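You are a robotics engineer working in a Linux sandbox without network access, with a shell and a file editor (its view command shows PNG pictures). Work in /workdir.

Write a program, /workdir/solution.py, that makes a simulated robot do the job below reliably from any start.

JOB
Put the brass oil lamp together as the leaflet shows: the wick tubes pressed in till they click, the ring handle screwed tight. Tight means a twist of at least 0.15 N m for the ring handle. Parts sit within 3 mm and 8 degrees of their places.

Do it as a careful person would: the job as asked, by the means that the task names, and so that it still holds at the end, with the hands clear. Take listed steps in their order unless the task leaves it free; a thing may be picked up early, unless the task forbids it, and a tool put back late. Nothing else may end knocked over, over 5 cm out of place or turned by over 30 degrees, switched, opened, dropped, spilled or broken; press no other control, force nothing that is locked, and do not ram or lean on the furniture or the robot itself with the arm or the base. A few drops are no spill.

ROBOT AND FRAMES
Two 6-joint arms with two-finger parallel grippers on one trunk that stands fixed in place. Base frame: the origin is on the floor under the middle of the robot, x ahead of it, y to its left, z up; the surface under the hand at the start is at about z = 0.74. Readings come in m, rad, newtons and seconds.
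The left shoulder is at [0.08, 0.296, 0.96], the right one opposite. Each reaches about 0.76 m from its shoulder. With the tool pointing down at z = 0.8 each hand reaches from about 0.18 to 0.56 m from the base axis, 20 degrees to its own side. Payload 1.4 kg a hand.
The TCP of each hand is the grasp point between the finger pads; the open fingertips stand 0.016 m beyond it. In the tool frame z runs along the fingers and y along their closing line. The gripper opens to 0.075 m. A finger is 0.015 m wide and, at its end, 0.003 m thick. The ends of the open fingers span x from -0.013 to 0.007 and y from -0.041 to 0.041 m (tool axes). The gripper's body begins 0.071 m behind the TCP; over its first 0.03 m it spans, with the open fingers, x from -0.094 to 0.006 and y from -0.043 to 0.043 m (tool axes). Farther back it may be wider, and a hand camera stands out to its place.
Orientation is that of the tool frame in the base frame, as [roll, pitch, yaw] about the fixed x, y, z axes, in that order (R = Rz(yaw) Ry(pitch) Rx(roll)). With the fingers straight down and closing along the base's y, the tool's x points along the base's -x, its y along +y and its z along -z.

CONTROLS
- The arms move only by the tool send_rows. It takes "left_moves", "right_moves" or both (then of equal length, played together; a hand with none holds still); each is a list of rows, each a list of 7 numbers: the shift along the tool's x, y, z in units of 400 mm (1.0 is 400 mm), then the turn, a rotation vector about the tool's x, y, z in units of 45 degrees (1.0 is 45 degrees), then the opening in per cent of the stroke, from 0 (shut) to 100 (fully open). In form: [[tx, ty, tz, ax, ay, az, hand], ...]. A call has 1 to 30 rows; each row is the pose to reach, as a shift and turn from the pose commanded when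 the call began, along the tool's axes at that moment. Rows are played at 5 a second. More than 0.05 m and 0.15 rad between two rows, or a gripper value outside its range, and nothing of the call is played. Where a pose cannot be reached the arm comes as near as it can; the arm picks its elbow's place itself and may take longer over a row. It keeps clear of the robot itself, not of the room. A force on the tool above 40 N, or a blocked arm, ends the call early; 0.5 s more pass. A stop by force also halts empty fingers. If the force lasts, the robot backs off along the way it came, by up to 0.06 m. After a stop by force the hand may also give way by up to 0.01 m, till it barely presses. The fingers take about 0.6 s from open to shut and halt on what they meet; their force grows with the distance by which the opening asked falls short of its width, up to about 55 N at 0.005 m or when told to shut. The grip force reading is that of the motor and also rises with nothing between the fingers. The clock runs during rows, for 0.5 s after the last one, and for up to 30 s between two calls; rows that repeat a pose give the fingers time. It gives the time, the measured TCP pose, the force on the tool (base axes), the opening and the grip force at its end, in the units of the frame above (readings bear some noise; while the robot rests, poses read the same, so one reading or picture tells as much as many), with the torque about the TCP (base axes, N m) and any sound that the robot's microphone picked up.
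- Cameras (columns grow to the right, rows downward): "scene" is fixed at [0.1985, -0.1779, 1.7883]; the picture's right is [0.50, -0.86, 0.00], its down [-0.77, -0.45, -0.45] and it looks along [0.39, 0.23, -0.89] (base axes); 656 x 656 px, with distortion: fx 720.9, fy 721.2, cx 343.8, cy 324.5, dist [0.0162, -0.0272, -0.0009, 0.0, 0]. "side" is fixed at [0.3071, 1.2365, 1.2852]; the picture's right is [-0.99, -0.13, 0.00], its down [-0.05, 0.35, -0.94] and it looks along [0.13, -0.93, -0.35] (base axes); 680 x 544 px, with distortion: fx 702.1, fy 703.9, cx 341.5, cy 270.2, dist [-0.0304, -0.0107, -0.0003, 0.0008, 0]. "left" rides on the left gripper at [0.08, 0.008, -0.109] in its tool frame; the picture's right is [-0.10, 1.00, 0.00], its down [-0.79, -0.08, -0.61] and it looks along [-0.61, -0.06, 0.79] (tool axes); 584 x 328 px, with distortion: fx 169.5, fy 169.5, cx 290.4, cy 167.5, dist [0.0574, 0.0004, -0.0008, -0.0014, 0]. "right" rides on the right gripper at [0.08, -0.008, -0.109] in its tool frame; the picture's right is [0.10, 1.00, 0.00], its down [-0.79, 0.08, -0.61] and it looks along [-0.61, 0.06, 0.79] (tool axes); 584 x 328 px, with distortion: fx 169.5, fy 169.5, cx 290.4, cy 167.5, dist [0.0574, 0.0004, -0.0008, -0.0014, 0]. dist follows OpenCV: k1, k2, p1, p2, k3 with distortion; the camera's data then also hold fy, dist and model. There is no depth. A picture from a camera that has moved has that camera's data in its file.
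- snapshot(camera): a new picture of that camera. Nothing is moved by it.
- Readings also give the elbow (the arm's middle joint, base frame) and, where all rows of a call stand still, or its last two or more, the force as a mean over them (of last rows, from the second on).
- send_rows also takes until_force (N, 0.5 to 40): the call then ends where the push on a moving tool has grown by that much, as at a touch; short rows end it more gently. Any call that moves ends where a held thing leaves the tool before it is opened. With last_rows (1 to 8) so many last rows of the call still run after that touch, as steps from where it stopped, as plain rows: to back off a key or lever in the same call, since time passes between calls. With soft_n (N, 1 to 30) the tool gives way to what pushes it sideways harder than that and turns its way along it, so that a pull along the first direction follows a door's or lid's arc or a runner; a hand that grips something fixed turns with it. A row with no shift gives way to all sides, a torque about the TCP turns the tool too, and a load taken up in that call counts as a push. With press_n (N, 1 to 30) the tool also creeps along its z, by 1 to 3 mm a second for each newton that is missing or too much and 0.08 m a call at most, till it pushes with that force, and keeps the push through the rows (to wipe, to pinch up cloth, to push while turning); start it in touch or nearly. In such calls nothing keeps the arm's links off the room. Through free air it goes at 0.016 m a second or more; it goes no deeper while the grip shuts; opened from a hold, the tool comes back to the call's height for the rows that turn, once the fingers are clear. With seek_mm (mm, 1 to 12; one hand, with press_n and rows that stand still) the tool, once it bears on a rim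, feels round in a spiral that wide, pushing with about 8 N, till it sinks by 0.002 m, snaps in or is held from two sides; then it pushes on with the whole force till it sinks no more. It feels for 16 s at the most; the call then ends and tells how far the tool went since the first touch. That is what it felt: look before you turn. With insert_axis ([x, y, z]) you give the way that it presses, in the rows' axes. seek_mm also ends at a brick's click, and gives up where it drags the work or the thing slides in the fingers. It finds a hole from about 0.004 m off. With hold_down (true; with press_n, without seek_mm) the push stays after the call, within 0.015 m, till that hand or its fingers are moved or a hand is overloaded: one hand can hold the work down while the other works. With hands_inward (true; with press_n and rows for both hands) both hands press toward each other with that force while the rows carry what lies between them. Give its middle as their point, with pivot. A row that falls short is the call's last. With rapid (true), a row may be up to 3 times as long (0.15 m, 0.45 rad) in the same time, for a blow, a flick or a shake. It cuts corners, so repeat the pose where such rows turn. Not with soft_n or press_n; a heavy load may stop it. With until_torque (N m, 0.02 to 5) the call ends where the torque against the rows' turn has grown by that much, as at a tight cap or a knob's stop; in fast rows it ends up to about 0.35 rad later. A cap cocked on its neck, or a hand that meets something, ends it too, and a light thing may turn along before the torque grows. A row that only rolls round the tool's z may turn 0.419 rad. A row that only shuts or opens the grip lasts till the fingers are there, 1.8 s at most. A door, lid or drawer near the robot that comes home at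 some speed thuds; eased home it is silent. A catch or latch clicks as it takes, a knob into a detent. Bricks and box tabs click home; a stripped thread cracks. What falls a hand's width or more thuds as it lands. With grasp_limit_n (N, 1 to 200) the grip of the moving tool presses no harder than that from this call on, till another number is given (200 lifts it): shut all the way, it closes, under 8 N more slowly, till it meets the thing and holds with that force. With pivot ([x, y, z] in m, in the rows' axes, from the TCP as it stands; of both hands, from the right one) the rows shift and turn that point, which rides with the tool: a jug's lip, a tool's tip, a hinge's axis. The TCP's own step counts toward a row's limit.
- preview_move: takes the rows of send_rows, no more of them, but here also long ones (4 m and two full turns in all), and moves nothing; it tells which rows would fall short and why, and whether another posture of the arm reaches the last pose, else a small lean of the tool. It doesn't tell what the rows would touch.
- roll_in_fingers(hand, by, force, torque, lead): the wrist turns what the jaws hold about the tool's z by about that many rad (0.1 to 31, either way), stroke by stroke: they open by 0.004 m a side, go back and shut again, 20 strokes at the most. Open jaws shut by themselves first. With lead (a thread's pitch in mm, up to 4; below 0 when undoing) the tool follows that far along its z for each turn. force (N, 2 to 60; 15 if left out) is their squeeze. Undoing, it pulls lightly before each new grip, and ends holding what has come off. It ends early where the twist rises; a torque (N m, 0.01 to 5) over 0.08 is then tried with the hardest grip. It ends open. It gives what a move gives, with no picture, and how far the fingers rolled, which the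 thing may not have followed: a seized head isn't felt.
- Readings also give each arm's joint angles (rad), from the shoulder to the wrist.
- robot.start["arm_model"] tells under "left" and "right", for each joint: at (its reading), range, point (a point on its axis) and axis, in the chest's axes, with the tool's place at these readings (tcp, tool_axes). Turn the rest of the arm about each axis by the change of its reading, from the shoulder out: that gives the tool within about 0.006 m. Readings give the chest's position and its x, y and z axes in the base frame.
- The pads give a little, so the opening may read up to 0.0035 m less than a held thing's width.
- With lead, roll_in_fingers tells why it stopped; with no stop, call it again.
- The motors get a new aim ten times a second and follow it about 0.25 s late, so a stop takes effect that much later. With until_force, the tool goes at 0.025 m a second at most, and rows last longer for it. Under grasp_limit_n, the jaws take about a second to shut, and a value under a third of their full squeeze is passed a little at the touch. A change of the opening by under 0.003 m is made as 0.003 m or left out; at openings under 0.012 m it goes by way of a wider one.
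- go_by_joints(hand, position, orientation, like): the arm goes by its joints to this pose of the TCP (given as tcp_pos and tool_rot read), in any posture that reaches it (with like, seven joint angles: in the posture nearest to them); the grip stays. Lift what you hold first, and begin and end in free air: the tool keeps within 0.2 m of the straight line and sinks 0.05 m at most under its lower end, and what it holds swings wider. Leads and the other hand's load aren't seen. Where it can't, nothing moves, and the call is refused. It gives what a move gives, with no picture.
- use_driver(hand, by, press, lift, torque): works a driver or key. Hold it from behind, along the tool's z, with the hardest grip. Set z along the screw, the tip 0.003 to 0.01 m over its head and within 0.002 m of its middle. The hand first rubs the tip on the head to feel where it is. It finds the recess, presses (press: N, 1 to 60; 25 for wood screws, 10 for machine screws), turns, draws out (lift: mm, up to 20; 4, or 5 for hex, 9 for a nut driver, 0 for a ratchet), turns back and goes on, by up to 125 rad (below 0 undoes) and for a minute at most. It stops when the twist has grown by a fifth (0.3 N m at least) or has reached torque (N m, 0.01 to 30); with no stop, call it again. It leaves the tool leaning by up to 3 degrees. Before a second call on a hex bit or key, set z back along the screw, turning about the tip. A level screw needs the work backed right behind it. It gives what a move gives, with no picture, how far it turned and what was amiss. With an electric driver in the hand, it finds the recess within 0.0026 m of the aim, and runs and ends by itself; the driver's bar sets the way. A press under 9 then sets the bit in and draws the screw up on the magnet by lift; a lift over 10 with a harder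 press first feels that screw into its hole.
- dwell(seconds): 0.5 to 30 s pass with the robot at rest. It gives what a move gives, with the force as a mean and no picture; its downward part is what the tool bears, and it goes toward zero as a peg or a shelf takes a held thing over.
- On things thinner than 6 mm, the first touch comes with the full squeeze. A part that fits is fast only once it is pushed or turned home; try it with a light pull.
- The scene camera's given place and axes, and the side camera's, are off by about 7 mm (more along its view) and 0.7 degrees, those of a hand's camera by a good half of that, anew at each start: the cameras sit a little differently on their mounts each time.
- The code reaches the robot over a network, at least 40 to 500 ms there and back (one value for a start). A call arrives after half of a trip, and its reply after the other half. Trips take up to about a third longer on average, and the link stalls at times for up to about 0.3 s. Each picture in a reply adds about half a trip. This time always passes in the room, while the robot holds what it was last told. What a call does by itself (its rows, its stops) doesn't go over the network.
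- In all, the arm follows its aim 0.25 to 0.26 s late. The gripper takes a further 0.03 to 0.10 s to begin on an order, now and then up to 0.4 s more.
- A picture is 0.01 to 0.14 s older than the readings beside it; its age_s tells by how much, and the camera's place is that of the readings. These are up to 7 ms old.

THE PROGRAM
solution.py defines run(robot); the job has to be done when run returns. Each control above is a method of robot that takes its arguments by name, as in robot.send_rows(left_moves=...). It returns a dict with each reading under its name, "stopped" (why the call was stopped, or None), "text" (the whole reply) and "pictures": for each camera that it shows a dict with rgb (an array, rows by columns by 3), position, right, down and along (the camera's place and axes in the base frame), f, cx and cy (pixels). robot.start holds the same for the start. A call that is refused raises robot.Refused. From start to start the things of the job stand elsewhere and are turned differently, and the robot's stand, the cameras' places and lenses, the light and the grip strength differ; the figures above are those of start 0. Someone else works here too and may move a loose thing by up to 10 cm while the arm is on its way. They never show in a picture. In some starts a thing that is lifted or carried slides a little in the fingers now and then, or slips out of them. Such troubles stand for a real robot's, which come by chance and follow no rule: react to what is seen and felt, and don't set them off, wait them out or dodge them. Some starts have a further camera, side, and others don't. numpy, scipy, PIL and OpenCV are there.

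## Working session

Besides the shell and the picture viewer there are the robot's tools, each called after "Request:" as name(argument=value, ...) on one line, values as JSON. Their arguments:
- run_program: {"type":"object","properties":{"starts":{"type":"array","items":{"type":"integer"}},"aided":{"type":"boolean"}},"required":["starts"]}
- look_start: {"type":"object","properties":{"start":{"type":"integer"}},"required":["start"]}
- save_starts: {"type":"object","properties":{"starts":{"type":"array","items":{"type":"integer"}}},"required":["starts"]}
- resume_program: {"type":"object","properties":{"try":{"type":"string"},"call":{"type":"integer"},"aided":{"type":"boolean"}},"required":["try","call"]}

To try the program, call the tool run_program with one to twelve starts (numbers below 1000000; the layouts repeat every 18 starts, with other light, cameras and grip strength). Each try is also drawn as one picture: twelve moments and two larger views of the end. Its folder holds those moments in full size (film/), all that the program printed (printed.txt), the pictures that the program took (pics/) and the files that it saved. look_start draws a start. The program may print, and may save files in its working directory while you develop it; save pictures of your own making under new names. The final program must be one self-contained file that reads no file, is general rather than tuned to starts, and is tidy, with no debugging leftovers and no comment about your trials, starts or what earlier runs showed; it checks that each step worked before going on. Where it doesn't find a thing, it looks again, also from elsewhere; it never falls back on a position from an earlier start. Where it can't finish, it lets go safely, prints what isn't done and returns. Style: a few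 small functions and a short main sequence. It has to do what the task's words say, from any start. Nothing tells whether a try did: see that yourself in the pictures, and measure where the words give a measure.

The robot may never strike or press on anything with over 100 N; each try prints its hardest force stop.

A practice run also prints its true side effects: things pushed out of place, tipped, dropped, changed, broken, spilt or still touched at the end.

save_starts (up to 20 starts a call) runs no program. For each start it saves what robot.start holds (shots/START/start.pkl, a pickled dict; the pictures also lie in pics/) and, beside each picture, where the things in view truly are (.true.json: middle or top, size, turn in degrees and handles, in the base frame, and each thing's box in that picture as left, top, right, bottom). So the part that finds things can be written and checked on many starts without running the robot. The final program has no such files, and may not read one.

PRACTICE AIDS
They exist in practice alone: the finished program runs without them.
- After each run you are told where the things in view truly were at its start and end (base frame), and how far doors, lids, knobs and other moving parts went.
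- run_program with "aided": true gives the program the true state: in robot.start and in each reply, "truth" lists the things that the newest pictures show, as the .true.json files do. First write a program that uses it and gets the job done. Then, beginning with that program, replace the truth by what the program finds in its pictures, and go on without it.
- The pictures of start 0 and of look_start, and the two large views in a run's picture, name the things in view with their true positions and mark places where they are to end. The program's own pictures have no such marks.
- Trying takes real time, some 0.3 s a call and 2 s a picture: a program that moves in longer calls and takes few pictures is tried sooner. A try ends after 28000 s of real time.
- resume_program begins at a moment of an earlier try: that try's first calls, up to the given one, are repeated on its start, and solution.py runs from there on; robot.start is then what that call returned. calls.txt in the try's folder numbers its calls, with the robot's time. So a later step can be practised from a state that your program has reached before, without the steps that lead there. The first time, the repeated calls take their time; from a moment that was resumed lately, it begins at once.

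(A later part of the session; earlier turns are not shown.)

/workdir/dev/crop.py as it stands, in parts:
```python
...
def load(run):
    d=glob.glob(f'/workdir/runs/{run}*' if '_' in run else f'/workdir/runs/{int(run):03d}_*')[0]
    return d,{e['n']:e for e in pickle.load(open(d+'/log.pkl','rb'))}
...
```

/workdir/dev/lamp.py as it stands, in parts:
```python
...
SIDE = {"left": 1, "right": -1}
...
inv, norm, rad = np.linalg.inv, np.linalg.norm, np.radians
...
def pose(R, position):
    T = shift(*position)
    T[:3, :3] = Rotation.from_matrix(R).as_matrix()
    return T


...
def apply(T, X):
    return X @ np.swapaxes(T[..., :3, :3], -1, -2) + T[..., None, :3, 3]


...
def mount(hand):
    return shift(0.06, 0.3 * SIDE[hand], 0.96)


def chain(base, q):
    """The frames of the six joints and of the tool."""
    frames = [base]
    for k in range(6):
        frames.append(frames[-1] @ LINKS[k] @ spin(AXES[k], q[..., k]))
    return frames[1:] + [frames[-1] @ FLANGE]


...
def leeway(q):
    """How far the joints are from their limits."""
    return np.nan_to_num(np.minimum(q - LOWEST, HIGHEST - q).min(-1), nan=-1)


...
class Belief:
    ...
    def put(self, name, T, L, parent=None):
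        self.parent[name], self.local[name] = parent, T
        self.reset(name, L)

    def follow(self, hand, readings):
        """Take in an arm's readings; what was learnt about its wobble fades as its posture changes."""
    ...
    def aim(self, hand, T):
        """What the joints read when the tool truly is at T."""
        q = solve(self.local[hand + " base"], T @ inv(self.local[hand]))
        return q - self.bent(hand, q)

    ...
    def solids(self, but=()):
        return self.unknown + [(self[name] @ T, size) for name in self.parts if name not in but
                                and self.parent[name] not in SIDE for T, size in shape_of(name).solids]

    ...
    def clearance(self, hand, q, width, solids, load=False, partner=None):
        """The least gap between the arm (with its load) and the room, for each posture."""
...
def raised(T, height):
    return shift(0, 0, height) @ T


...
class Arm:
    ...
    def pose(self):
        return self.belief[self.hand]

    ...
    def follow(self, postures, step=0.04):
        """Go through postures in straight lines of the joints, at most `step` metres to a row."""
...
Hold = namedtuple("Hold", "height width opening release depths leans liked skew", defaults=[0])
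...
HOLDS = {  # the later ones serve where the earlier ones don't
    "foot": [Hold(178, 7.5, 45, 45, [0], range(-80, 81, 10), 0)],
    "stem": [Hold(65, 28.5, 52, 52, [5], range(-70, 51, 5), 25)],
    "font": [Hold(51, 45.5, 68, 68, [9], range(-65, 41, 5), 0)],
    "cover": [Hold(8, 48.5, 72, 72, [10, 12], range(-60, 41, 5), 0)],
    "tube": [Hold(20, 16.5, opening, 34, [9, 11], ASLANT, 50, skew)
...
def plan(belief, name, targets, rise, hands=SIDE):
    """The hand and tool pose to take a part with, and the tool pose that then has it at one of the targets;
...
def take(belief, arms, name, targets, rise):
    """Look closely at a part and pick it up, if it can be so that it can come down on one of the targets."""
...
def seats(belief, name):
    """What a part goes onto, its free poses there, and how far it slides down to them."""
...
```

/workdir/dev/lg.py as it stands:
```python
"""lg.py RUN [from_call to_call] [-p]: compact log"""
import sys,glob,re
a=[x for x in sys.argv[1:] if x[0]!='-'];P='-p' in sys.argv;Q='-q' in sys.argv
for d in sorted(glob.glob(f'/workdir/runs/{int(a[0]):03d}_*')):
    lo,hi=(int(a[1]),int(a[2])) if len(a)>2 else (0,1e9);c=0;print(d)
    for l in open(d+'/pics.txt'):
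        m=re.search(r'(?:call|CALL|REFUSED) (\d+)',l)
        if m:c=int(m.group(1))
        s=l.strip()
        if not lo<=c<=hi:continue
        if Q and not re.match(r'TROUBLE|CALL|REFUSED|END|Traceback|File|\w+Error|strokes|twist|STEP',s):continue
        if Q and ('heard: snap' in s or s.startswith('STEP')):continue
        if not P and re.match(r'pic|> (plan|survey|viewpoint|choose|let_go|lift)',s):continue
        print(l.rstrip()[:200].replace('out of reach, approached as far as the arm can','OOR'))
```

View /workdir/tmp/b.png

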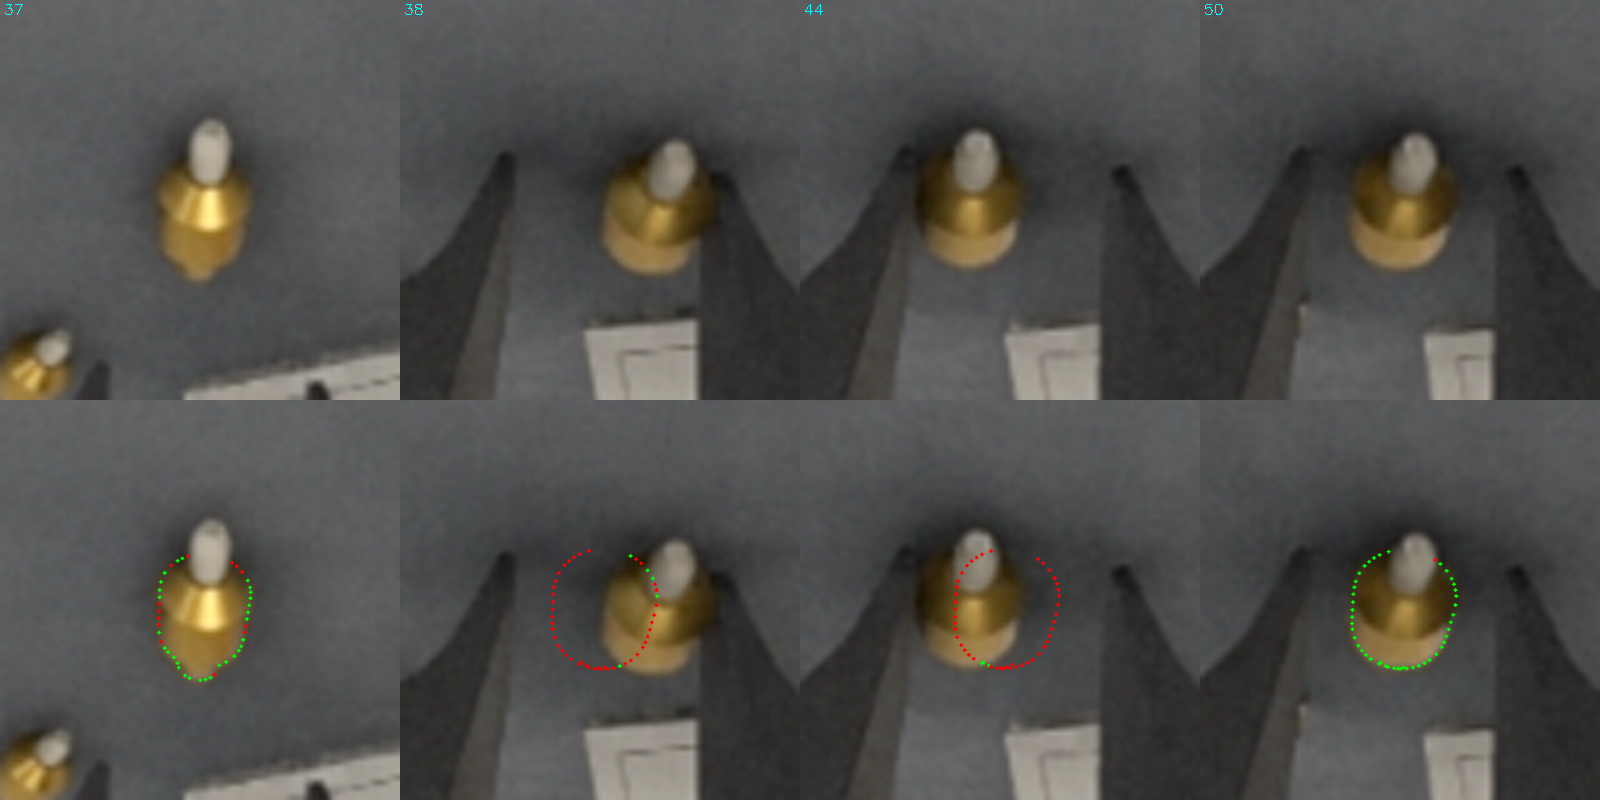

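View /workdir/tmp/a.png

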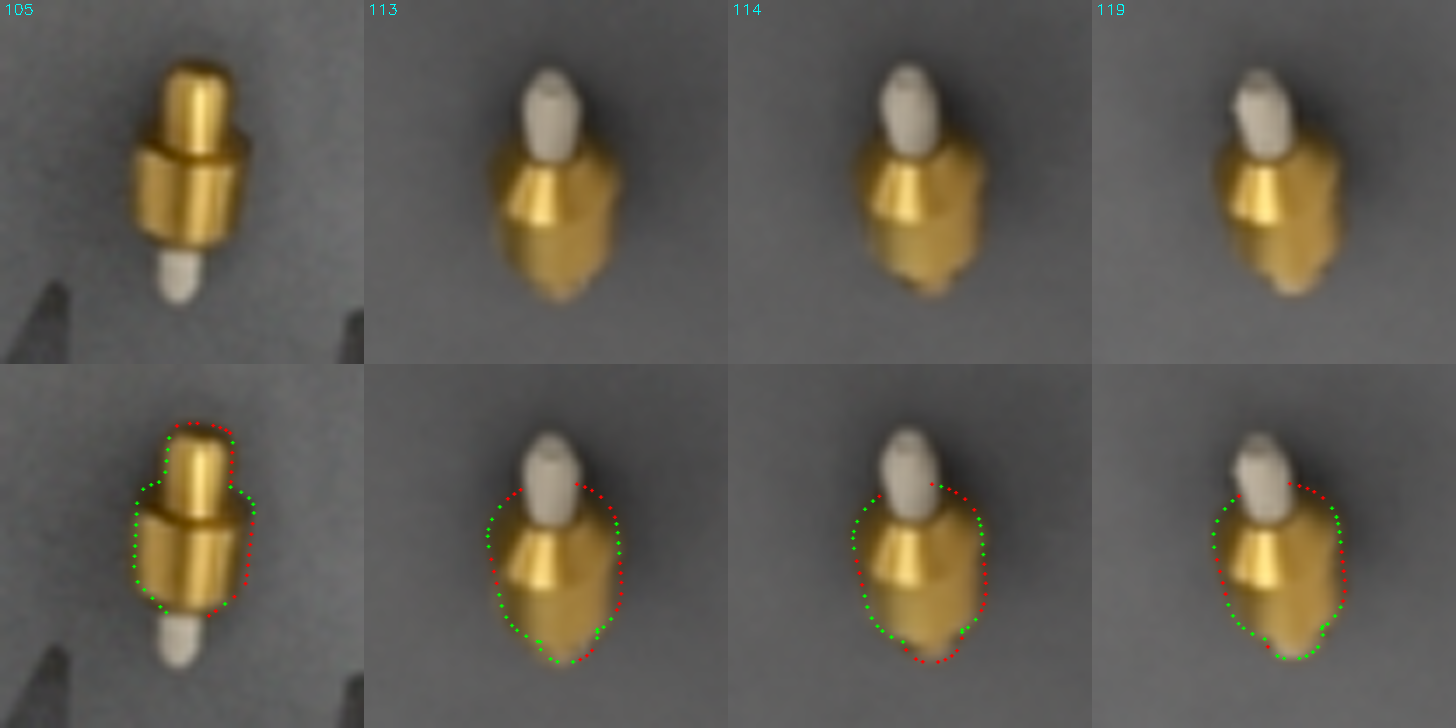

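```bash
cd /workdir/dev && cat > ../tmp/c1.py <<'E'
import sys,re;sys.path.insert(0,'/workdir/dev')
from dbg import *
C=pickle.load(open('/workdir/runs/030_start2/calls.pkl','rb'))
def q_of(r,h):
    a,s=r[h+'_joint angles'],SIDE[h];return np.array([-s*a[0],a[1],a[3],a[4],s*(a[5]-np.pi/2),s*a[6]])
def segs(h,q):
    F=chain(mount(h),q);P=lambda k,*x:apply(F[k],np.array([x or (0,0,0)],float))[0]
    return dict(upper=(P(1),P(2)),fore=(P(2),P(3)),wrist=(P(3),P(4)),motor=(P(4),P(4,.07,0,0)),body=(P(4),P(6,-.044,0,-.07)),fing=(P(6,0,0,-.07),P(6)),cam=(P(6,0,0,-.115),P(6,.085,0,-.115)))
def sd(a,b):
    t=np.linspace(0,1,30)[:,None];return norm((a[0]+(a[1]-a[0])*t)[:,None]-(b[0]+(b[1]-b[0])*t),axis=2).min()
for c in C:
    r=c['r']
    if 351<=c['n']<=384 and c['control']=='send_rows':
        L,R=segs('left',q_of(r,'left')),segs('right',q_of(r,'right'))
        d=sorted((sd(L[a],R[b]),a,b) for a in L for b in R)[:4]
        print(c['n'],c['hand'],q_of(r,c['hand']).round(2),['%s-%s %.0f'%(a,b,x*1000) for x,a,b in d],re.findall(r'meet (.*?);',r['text']))
E
python ../tmp/c1.py; ls ../runs/030_start2/film | head -20
```

```text
351 left [-0.1   0.47  1.76  0.98 -0.96  1.14] ['fing-upper 519', 'cam-upper 551', 'fing-fing 566', 'cam-fore 567'] []
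352 left [-0.06  0.44  1.95  1.   -1.02  1.29] ['fing-upper 513', 'cam-upper 564', 'fing-fing 574', 'fing-cam 577'] []
353 right [ 1.28 -0.31  0.42  1.54 -0.85  0.53] ['fing-upper 493', 'cam-upper 556', 'body-upper 569', 'upper-upper 580'] []
354 right [ 1.54  0.06  0.45  1.48 -1.13  0.53] ['cam-fing 433', 'fore-fing 435', 'upper-fing 435', 'fore-body 444'] ["the robot's body"]
356 right [ 1.51  0.87  0.74  1.46 -0.87  0.44] ['upper-motor 75', 'upper-body 124', 'upper-wrist 135', 'fore-motor 141'] ['the other arm']
358 right [ 1.53  0.87  0.81  1.4  -1.36  0.3 ] ['upper-motor 76', 'upper-body 121', 'cam-fing 129', 'upper-wrist 133'] ['the other arm']
360 left [-0.06  0.42  1.96  0.95 -1.02  1.24] ['upper-motor 74', 'cam-fing 120', 'upper-body 121', 'upper-wrist 132'] ['the other arm']
362 left [-0.05  0.41  1.96  0.95 -1.02  1.23] ['upper-motor 73', 'cam-fing 119', 'upper-body 122', 'upper-wrist 132'] ['the other arm']
364 left [-0.05  0.4   1.97  0.94 -1.01  1.22] ['upper-motor 73', 'cam-fing 118', 'upper-body 122', 'upper-wrist 132'] ['the other arm']
366 left [ 0.1   0.24  1.91  0.33 -0.78 -0.47] ['upper-motor 67', 'upper-body 130', 'upper-wrist 133', 'upper-fore 145'] ['the other arm']
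368 left [ 0.09  0.24  1.91  0.33 -0.78 -0.47] ['upper-motor 67', 'upper-body 130', 'upper-wrist 133', 'upper-fore 145'] ['the other arm']
370 left [ 0.09  0.24  1.91  0.33 -0.78 -0.47] ['upper-motor 67', 'upper-body 130', 'upper-wrist 133', 'upper-fore 145'] ['the other arm']
372 left [ 0.09  0.24  1.91  0.33 -0.78 -0.47] ['upper-motor 67', 'upper-body 130', 'upper-wrist 133', 'upper-fore 145'] ['the other arm']
374 left [ 0.09  0.24  1.91  0.33 -0.78 -0.47] ['upper-motor 67', 'upper-body 130', 'upper-wrist 133', 'upper-fore 145'] ['the other arm']
376 left [-0.04  0.38  1.96  0.37 -0.49 -1.07] ['upper-motor 72', 'upper-body 123', 'upper-wrist 132', 'upper-fore 148'] ['the other arm']
378 left [-0.04  0.38  1.96  0.37 -0.49 -1.07] ['upper-motor 72', 'upper-body 123', 'upper-wrist 132', 'upper-fore 148'] ['the other arm']
380 left [-0.04  0.38  1.96  0.37 -0.49 -1.07] ['upper-motor 72', 'upper-body 123', 'upper-wrist 132', 'upper-fore 148'] ['the other arm']
382 left [ 0.01  0.36  2.11  0.04 -0.34 -0.77] ['upper-motor 73', 'upper-body 126', 'upper-wrist 134', 'upper-fore 150'] ['the other arm']
384 left [-0.    0.37  2.13  0.11 -0.37 -0.81] ['upper-motor 72', 'upper-body 125', 'upper-wrist 133', 'upper-fore 150'] ['the other arm']
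00_0s.png
01_31s.png
02_66s.png
03_88s.png
04_126s.png
05_185s.png
06_250s.png
07_349s.png
08_466s.png
09_549s.png
10_622s.png
11_723s.png
```

View /workdir/runs/030_start2/film.png

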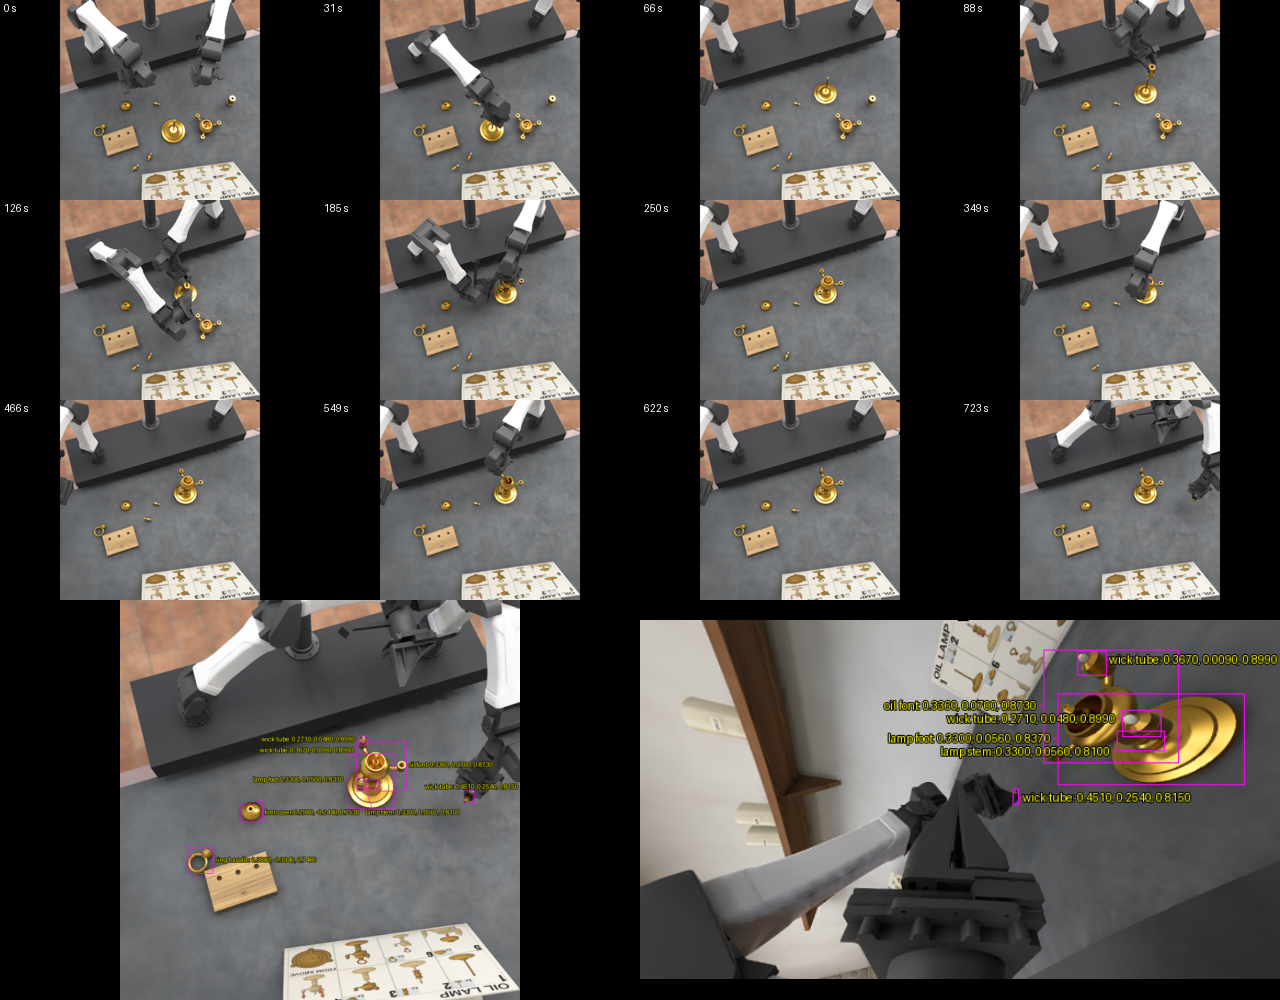

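View /workdir/start0/pics/000_side.png

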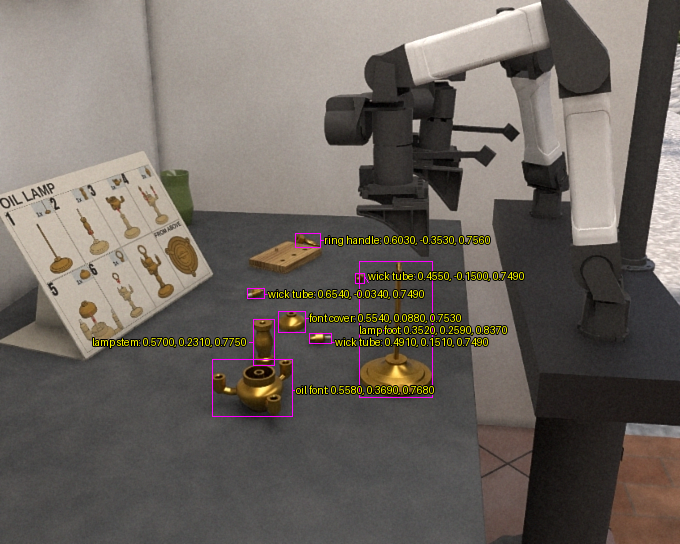

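```bash
cd /workdir && python - <<'E'
import cv2,numpy as np,glob,json
ims=[]
for s in range(18):
    f=glob.glob(f'shots/{s}/pics/*scene.png')[0];im=cv2.resize(cv2.imread(f),(270,270),interpolation=cv2.INTER_AREA);cv2.putText(im,str(s),(3,15),0,.5,(0,255,255));ims.append(im)
cv2.imwrite('tmp/a.png',np.vstack([np.hstack(ims[i:i+6]) for i in (0,6,12)]))
names=set()
for f in glob.glob('shots/*/pics/*.true.json'):
    for t in json.load(open(f))['things']:names.add(t['name'])
print(names)
E
```

```text
{'ring handle', 'oil jug', 'lamp stem', 'lamp foot', 'wick tube', 'oil font', 'leaflet', 'parts board', 'font cover'}
```

View /workdir/tmp/a.png

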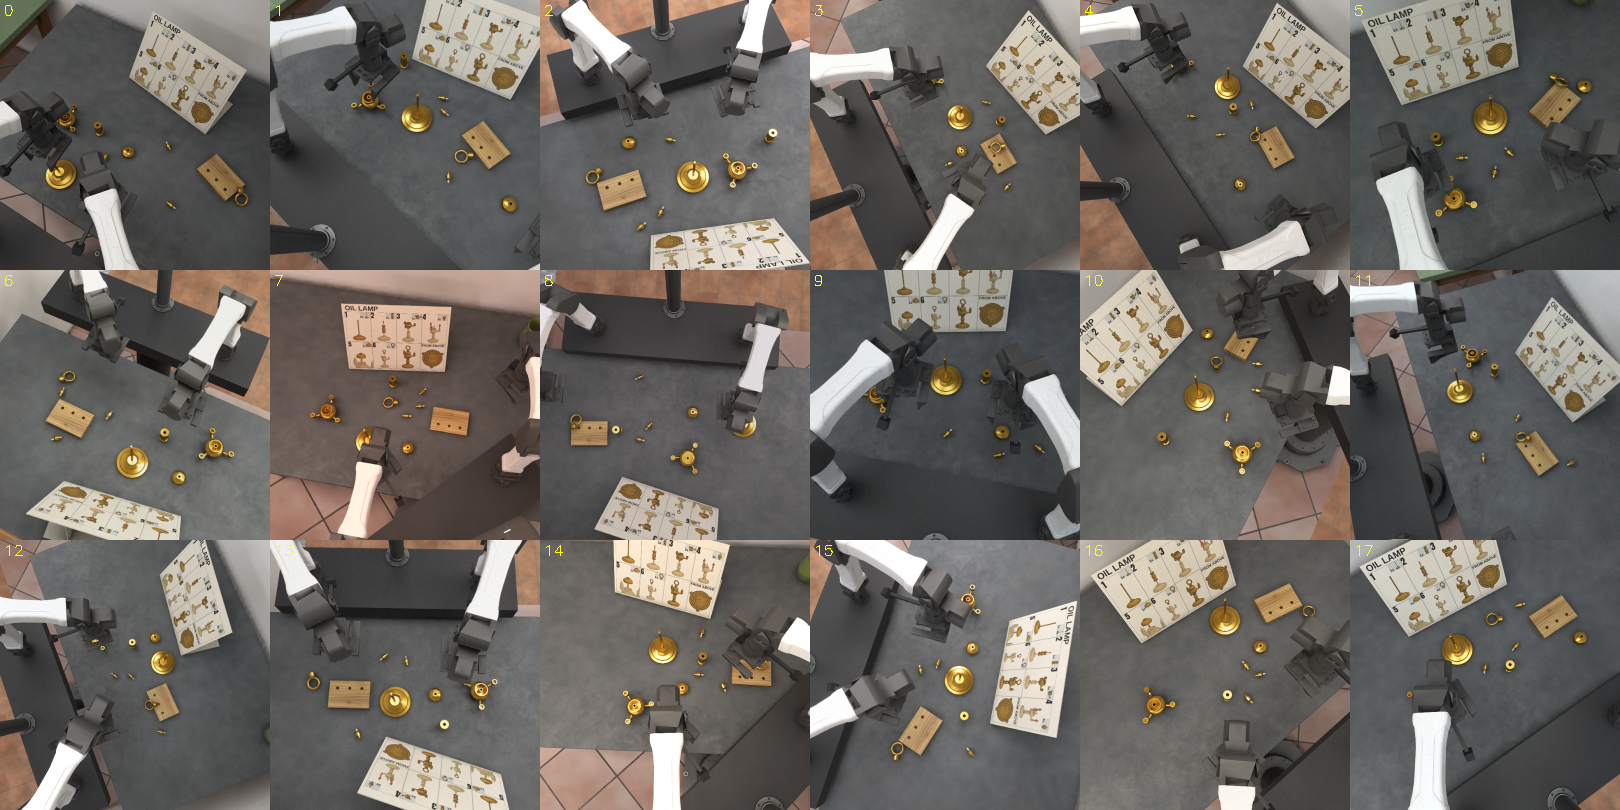

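```bash
cd /workdir && python - <<'E'
import glob,json
for s in range(18):
    o={}
    for f in glob.glob(f'shots/{s}/pics/*.true.json')+glob.glob(f'shots/{s+18}/pics/*.true.json'):
        for t in json.load(open(f))['things']:
            if t['name'] in('oil jug','leaflet'):o[t['name']]=(t['centre'],t['size'] if t['name']=='oil jug' else t['yaw'])
    print(s,o)
E
python dev/lg.py 30 213 258 -p | cut -c1-170
```

```text
0 {}
1 {}
2 {}
3 {}
4 {}
5 {}
6 {'leaflet': ([0.78, 0.206, 0.873], -80.0)}
7 {'oil jug': ([0.441, -0.83, 0.81], [0.125, 0.085, 0.14])}
8 {}
9 {}
10 {}
11 {}
12 {}
13 {'leaflet': ([0.759, 0.151, 0.873], -106.0)}
14 {}
15 {'leaflet': ([0.733, 0.204, 0.873], -86.0)}
16 {}
17 {}
/workdir/runs/030_start2
> fit tube 2 call 213 t 378
 > take tube 2 call 213 t 378
  > plan tube 2 call 213 t 378
   = right (20, 16.5, 34, 34) 0 take [ 0.605 -0.277  0.756] z [ 0.24 -0.6  -0.77] put (array([0.266, 0.051, 0.91 ]), array([ 0.76, -0.09, -0.64])) cpu 0.3
   pic 71 right right:182/0.98/1.0 board:178/0.71/1.6 ring:86/0.33/0.9
  > survey right call 215 t 384
   = t2:1/1.01/0.0 t2:47/0.77/0.2 | tube 2(609,-288,749)
  > plan tube 2 call 215 t 384
   = right (20, 16.5, 34, 34) 0 take [ 0.605 -0.279  0.756] z [ 0.23 -0.6  -0.77] put (array([0.266, 0.051, 0.91 ]), array([ 0.76, -0.09, -0.64])) cpu 0.3
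   pic 72 right right:182/0.95/0.9 board:174/0.74/0.9 t2:49/0.76/1.0 ring:94/0.33/0.6
   miss [0.2 0.3 2.4] [ -5.  18.  12. -24.  14.   3.]
   miss [ 0.  -0.2  2.4] [ -4.  22.  12. -27.  14.  -1.]
   miss [1.9 1.  2.7] [ -7.  22.  19. -29.  19.   3.]
   miss [-2.9 -1.2  2.6] [ -7.  25.  21. -46.  23.   4.]
   pic 73 right right:182/0.98/1.0 board:188/0.80/2.5 t2:47/0.83/1.4 ring:78/0.15/1.7
   miss [-0.3 -1.1  2.3] [ -5.  33.  13. -44.  24.   1.]
   miss [-2.4 -1.4  2.6] [ -6.  40.   6. -51.  33.  -3.]
   miss [3.3 1.2 2.5] [ -7.  40.  12. -47.  35.   1.]
   miss [2.5 0.3 2.4] [ -8.  39.  22. -48.  36.  -1.]
   pic 74 right right:182/0.98/0.6 board:199/0.80/1.2 t2:48/0.88/2.2 ring:63/0.00/0.5
  > lift right tube 2 call 228 t 410
    pic 75 right board:191/0.68/2.4 t2:25/0.76/0.9 ring:80/0.17/0.2
 > watch right call 232 t 423
  > viewpoint left call 232 t 423
   = [-0.1147  0.5878  2.0892  0.8199 -0.6949  0.638 ]
  pic 76 right board:152/0.96/2.8 foot:50/0.98/0.7 font:151/0.93/1.4 t1:16/0.88/1.3 cover:56/0.96/0.3 ring:98/0.79/0.5 t3:23/0.30/0.2
  pic 77 left left:68/0.78/0.4 board:69/0.99/0.4 foot:155/0.82/1.5 font:419/0.85/1.2 stem:40/1.00/0.6 t1:22/1.00/0.9 cover:19/0.95/0.5 ring:54/0.94/1.3
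   miss [  0.5   1.7 -14.7] [ -6.   8.  19. -19.  31.   8.]
   miss [ -1.5  -2.7 -11.9] [-3.  2. -0.  5.  8.  1.]
   miss [-0.8 -0.8 -3.5] [-3. -2. -2.  5.  1.  5.]
   miss [ 0.2  0.5 -0.6] [-2. -2. -3.  9. -1.  1.]
  pic 78 right board:162/0.97/1.7 foot:72/1.00/0.7 font:179/0.94/3.6 t1:18/0.94/0.8 cover:61/0.93/0.2 ring:101/0.72/0.5 t3:26/0.73/0.2
  pic 79 left left:70/0.86/0.5 board:71/0.94/0.5 foot:151/0.85/1.1 font:424/0.83/2.4 stem:41/1.00/0.5 t2:72/0.51/0.6 t1:21/1.00/0.3 ring:54/0.87/0.4 t3:18/0.89/0.9
  pic 80 right board:161/0.98/0.7 foot:71/1.00/1.1 font:177/0.97/0.7 t1:18/0.94/0.6 cover:61/0.92/0.2 ring:100/0.76/0.3 t3:25/0.72/0.1
  pic 81 left left:70/0.84/0.5 board:70/0.97/0.3 foot:152/0.84/0.8 font:423/0.84/1.5 stem:40/1.00/0.3 t2:62/0.19/2.6 t1:21/1.00/0.2 ring:54/0.89/0.4 t3:18/0.89/0.4
  pic 82 right board:162/0.98/0.6 foot:71/1.00/1.0 font:178/0.93/0.4 t1:19/0.89/0.5 cover:61/0.92/0.1 ring:99/0.71/0.2 t3:25/0.68/0.2
  pic 83 left left:70/0.87/0.5 board:70/0.96/0.5 foot:152/0.86/0.6 font:422/0.82/0.9 stem:41/1.00/0.8 t2:60/0.13/1.3 t1:21/1.00/0.7 ring:54/0.91/0.5 t3:18/0.89/0.5
 TROUBLE the tube 2 or the font is not where it should be call 245
> clear_hands call 245 t 436
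 > set_aside right tube 2 call 246 t 443
  > choose_aside right tube 2 call 246 t 443
   = [ 0.3945 -0.1786  0.7573]
  > set_down right tube 2 call 246 t 443
    pic 84 right board:202/1.00/3.5 foot:122/0.96/1.0 font:67/1.00/1.9 t2:25/0.68/0.1 stem:59/0.81/0.4 t3:44/0.89/0.2
   miss [-2.1  1.1 -0.7] [-8. -2. -1. -1.  5.  6.]
   > let_go right tube 2 call 250 t 452
    pic 85 right right:182/0.95/0.9 board:196/0.99/2.1 foot:120/0.93/0.8 font:69/0.99/1.0 t2:47/0.79/0.2 stem:60/0.83/0.2 t3:46/0.96/0.4
> overview call 258 t 466
  pic 86 scene board:234/0.71/0.4 foot:119/0.89/0.2 font:154/0.90/0.5 ring:145/0.79/0.7 cover:71/0.94/0.2 t2:37/0.76/0.4 t3:34/0.68/0.5
```

```bash
cd /workdir/dev && python crop.py 30 tube_2 40 75 77 79 81 94 && cp ../tmp/a.png ../tmp/b.png && python crop.py 30 tube_1 40 51 53 55 57 62
```

```text
(no output)
```

View /workdir/tmp/b.png

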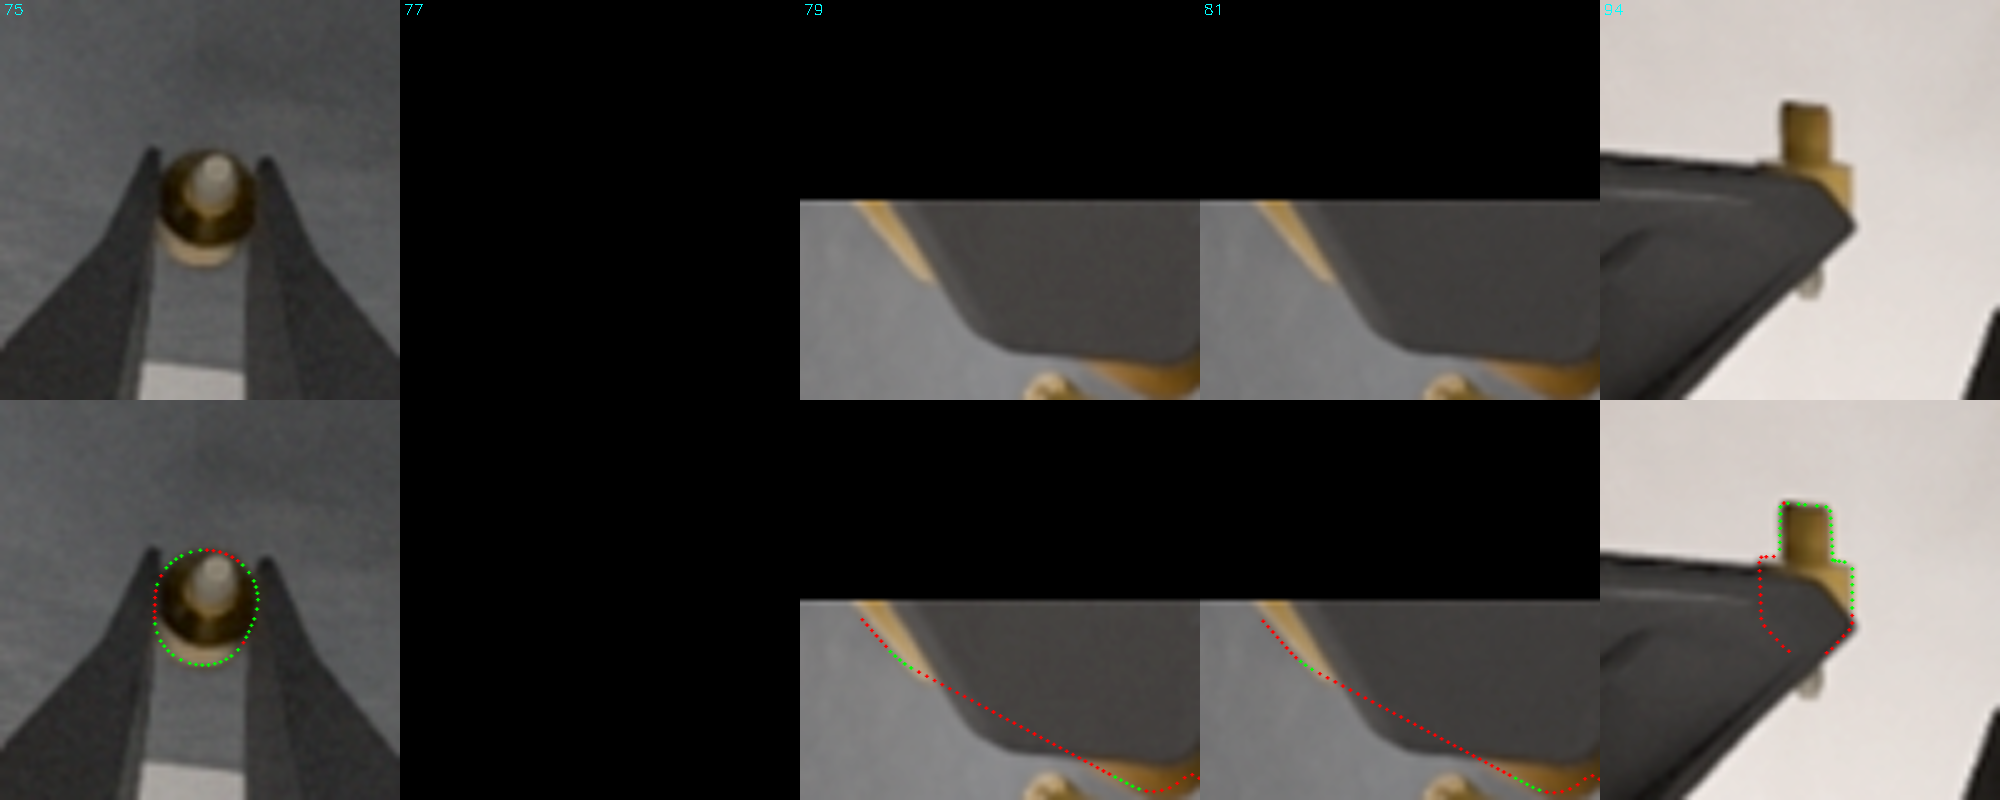

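```bash
cd /workdir && cat > tmp/r1.py <<'E'
import sys;sys.path.insert(0,'/workdir/dev')
from dbg import *
import time
B,st,_=pickle.load(open('/workdir/runs/030_start2/state_306.pkl','rb'))
C={c['n']:c for c in pickle.load(open('/workdir/runs/030_start2/calls.pkl','rb'))}
for h in SIDE:B.follow(h,C[316]['r'])
par,poses,depth=seats(B,'tube 3')
g=plan(B,'tube 3',B[par]@poses,.04,['right']);print(g.take[:3,2],g.put[:3,2],g.put[:3,0])
hold=Hold(20,16.5,34,34,[9],[90,-90],90)
HOLDS['tube']=[hold]
g=plan(B,'tube 3',B[par]@poses,.04,['right']);print(g.take[:3,2],g.put[:3,2],g.put[:3,0])
for h in (0,.02,.04,.06,.1):
    q=B.aim('right',raised(g.put,h));print(h,q,leeway(q),B.clearance('right',q,.034,B.solids()),B.clearance('right',q,.034,[],partner=[]))
print(B.joints)
E
python tmp/r1.py
```

```text
Traceback (most recent call last):
  File "/workdir/tmp/r1.py", line 8, in <module>
    g=plan(B,'tube 3',B[par]@poses,.04,['right']);print(g.take[:3,2],g.put[:3,2],g.put[:3,0])
                                                                     ~~~~~^^^^^^
TypeError: 'NoneType' object is not subscriptable
```

```bash
cd /workdir && cat > tmp/r1.py <<'E'
import sys;sys.path.insert(0,'/workdir/dev')
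from dbg import *
import time
B,st,_=pickle.load(open('/workdir/runs/030_start2/state_306.pkl','rb'))
C={c['n']:c for c in pickle.load(open('/workdir/runs/030_start2/calls.pkl','rb'))}
for h in SIDE:B.follow(h,C[316]['r'])
for x in (np.array([0,1,0]),np.array([0,-1,0]),np.array([0,0,1]),np.array([0,0,-1])):
  z=np.array([1,-.04,0]);y=np.cross(z,x);put=pose(np.array([np.cross(y,z),y,z]).T,[.346,.111,.9])
  for h in (0,.02,.04,.06,.1):
    q=B.aim('right',raised(put,h));print(x,h,q,leeway(q).round(3),B.clearance('right',q,.034,B.solids()).round(4),B.clearance('right',q,.034,[],partner=[]).round(4))
print(B.joints)
E
python tmp/r1.py | tail -11
```

```text
[0 0 1] 0 [ 1.2947  1.0745  1.8366 -1.2779 -1.3545  3.0805] -1.021 -0.0308 -0.0308
[0 0 1] 0.02 [ 1.2941  1.0074  1.8643 -1.2386 -1.3539  3.0806] -1.022 -0.018 -0.018
[0 0 1] 0.04 [ 1.2935  0.9418  1.886  -1.1947 -1.3533  3.0807] -1.022 0.0011 0.0011
[0 0 1] 0.06 [ 1.2929  0.8779  1.9018 -1.1465 -1.3526  3.0809] -1.022 0.0045 0.0207
[0 0 1] 0.1 [ 1.2916  0.7567  1.9152 -1.0388 -1.3514  3.0812] -1.022 0.0068 0.0588
[ 0  0 -1] 0 [ 1.292   0.7921  1.9137 -1.0727 -1.3518 -0.0605] 0.184 0.0067 0.0476
[ 0  0 -1] 0.02 [ 1.2914  0.7338  1.915  -1.0157 -1.3512 -0.0603] 0.185 0.0112 0.0542
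[ 0  0 -1] 0.04 [ 1.2908  0.6785  1.9103 -0.9557 -1.3505 -0.0602] 0.185 0.0205 0.0542
[ 0  0 -1] 0.06 [ 1.2901  0.6266  1.8995 -0.893  -1.3499 -0.0601] 0.186 0.0353 0.0556
[ 0  0 -1] 0.1 [ 1.2889  0.5342  1.86   -0.7611 -1.3487 -0.0598] 0.187 0.0453 0.0711
{'left': array([ 0.634 , -0.007 ,  1.742 ,  1.393 , -0.0038, -0.138 ]), 'right': array([ 0.677 ,  0.625 ,  1.723 ,  0.822 , -0.0162,  0.405 ])}
```

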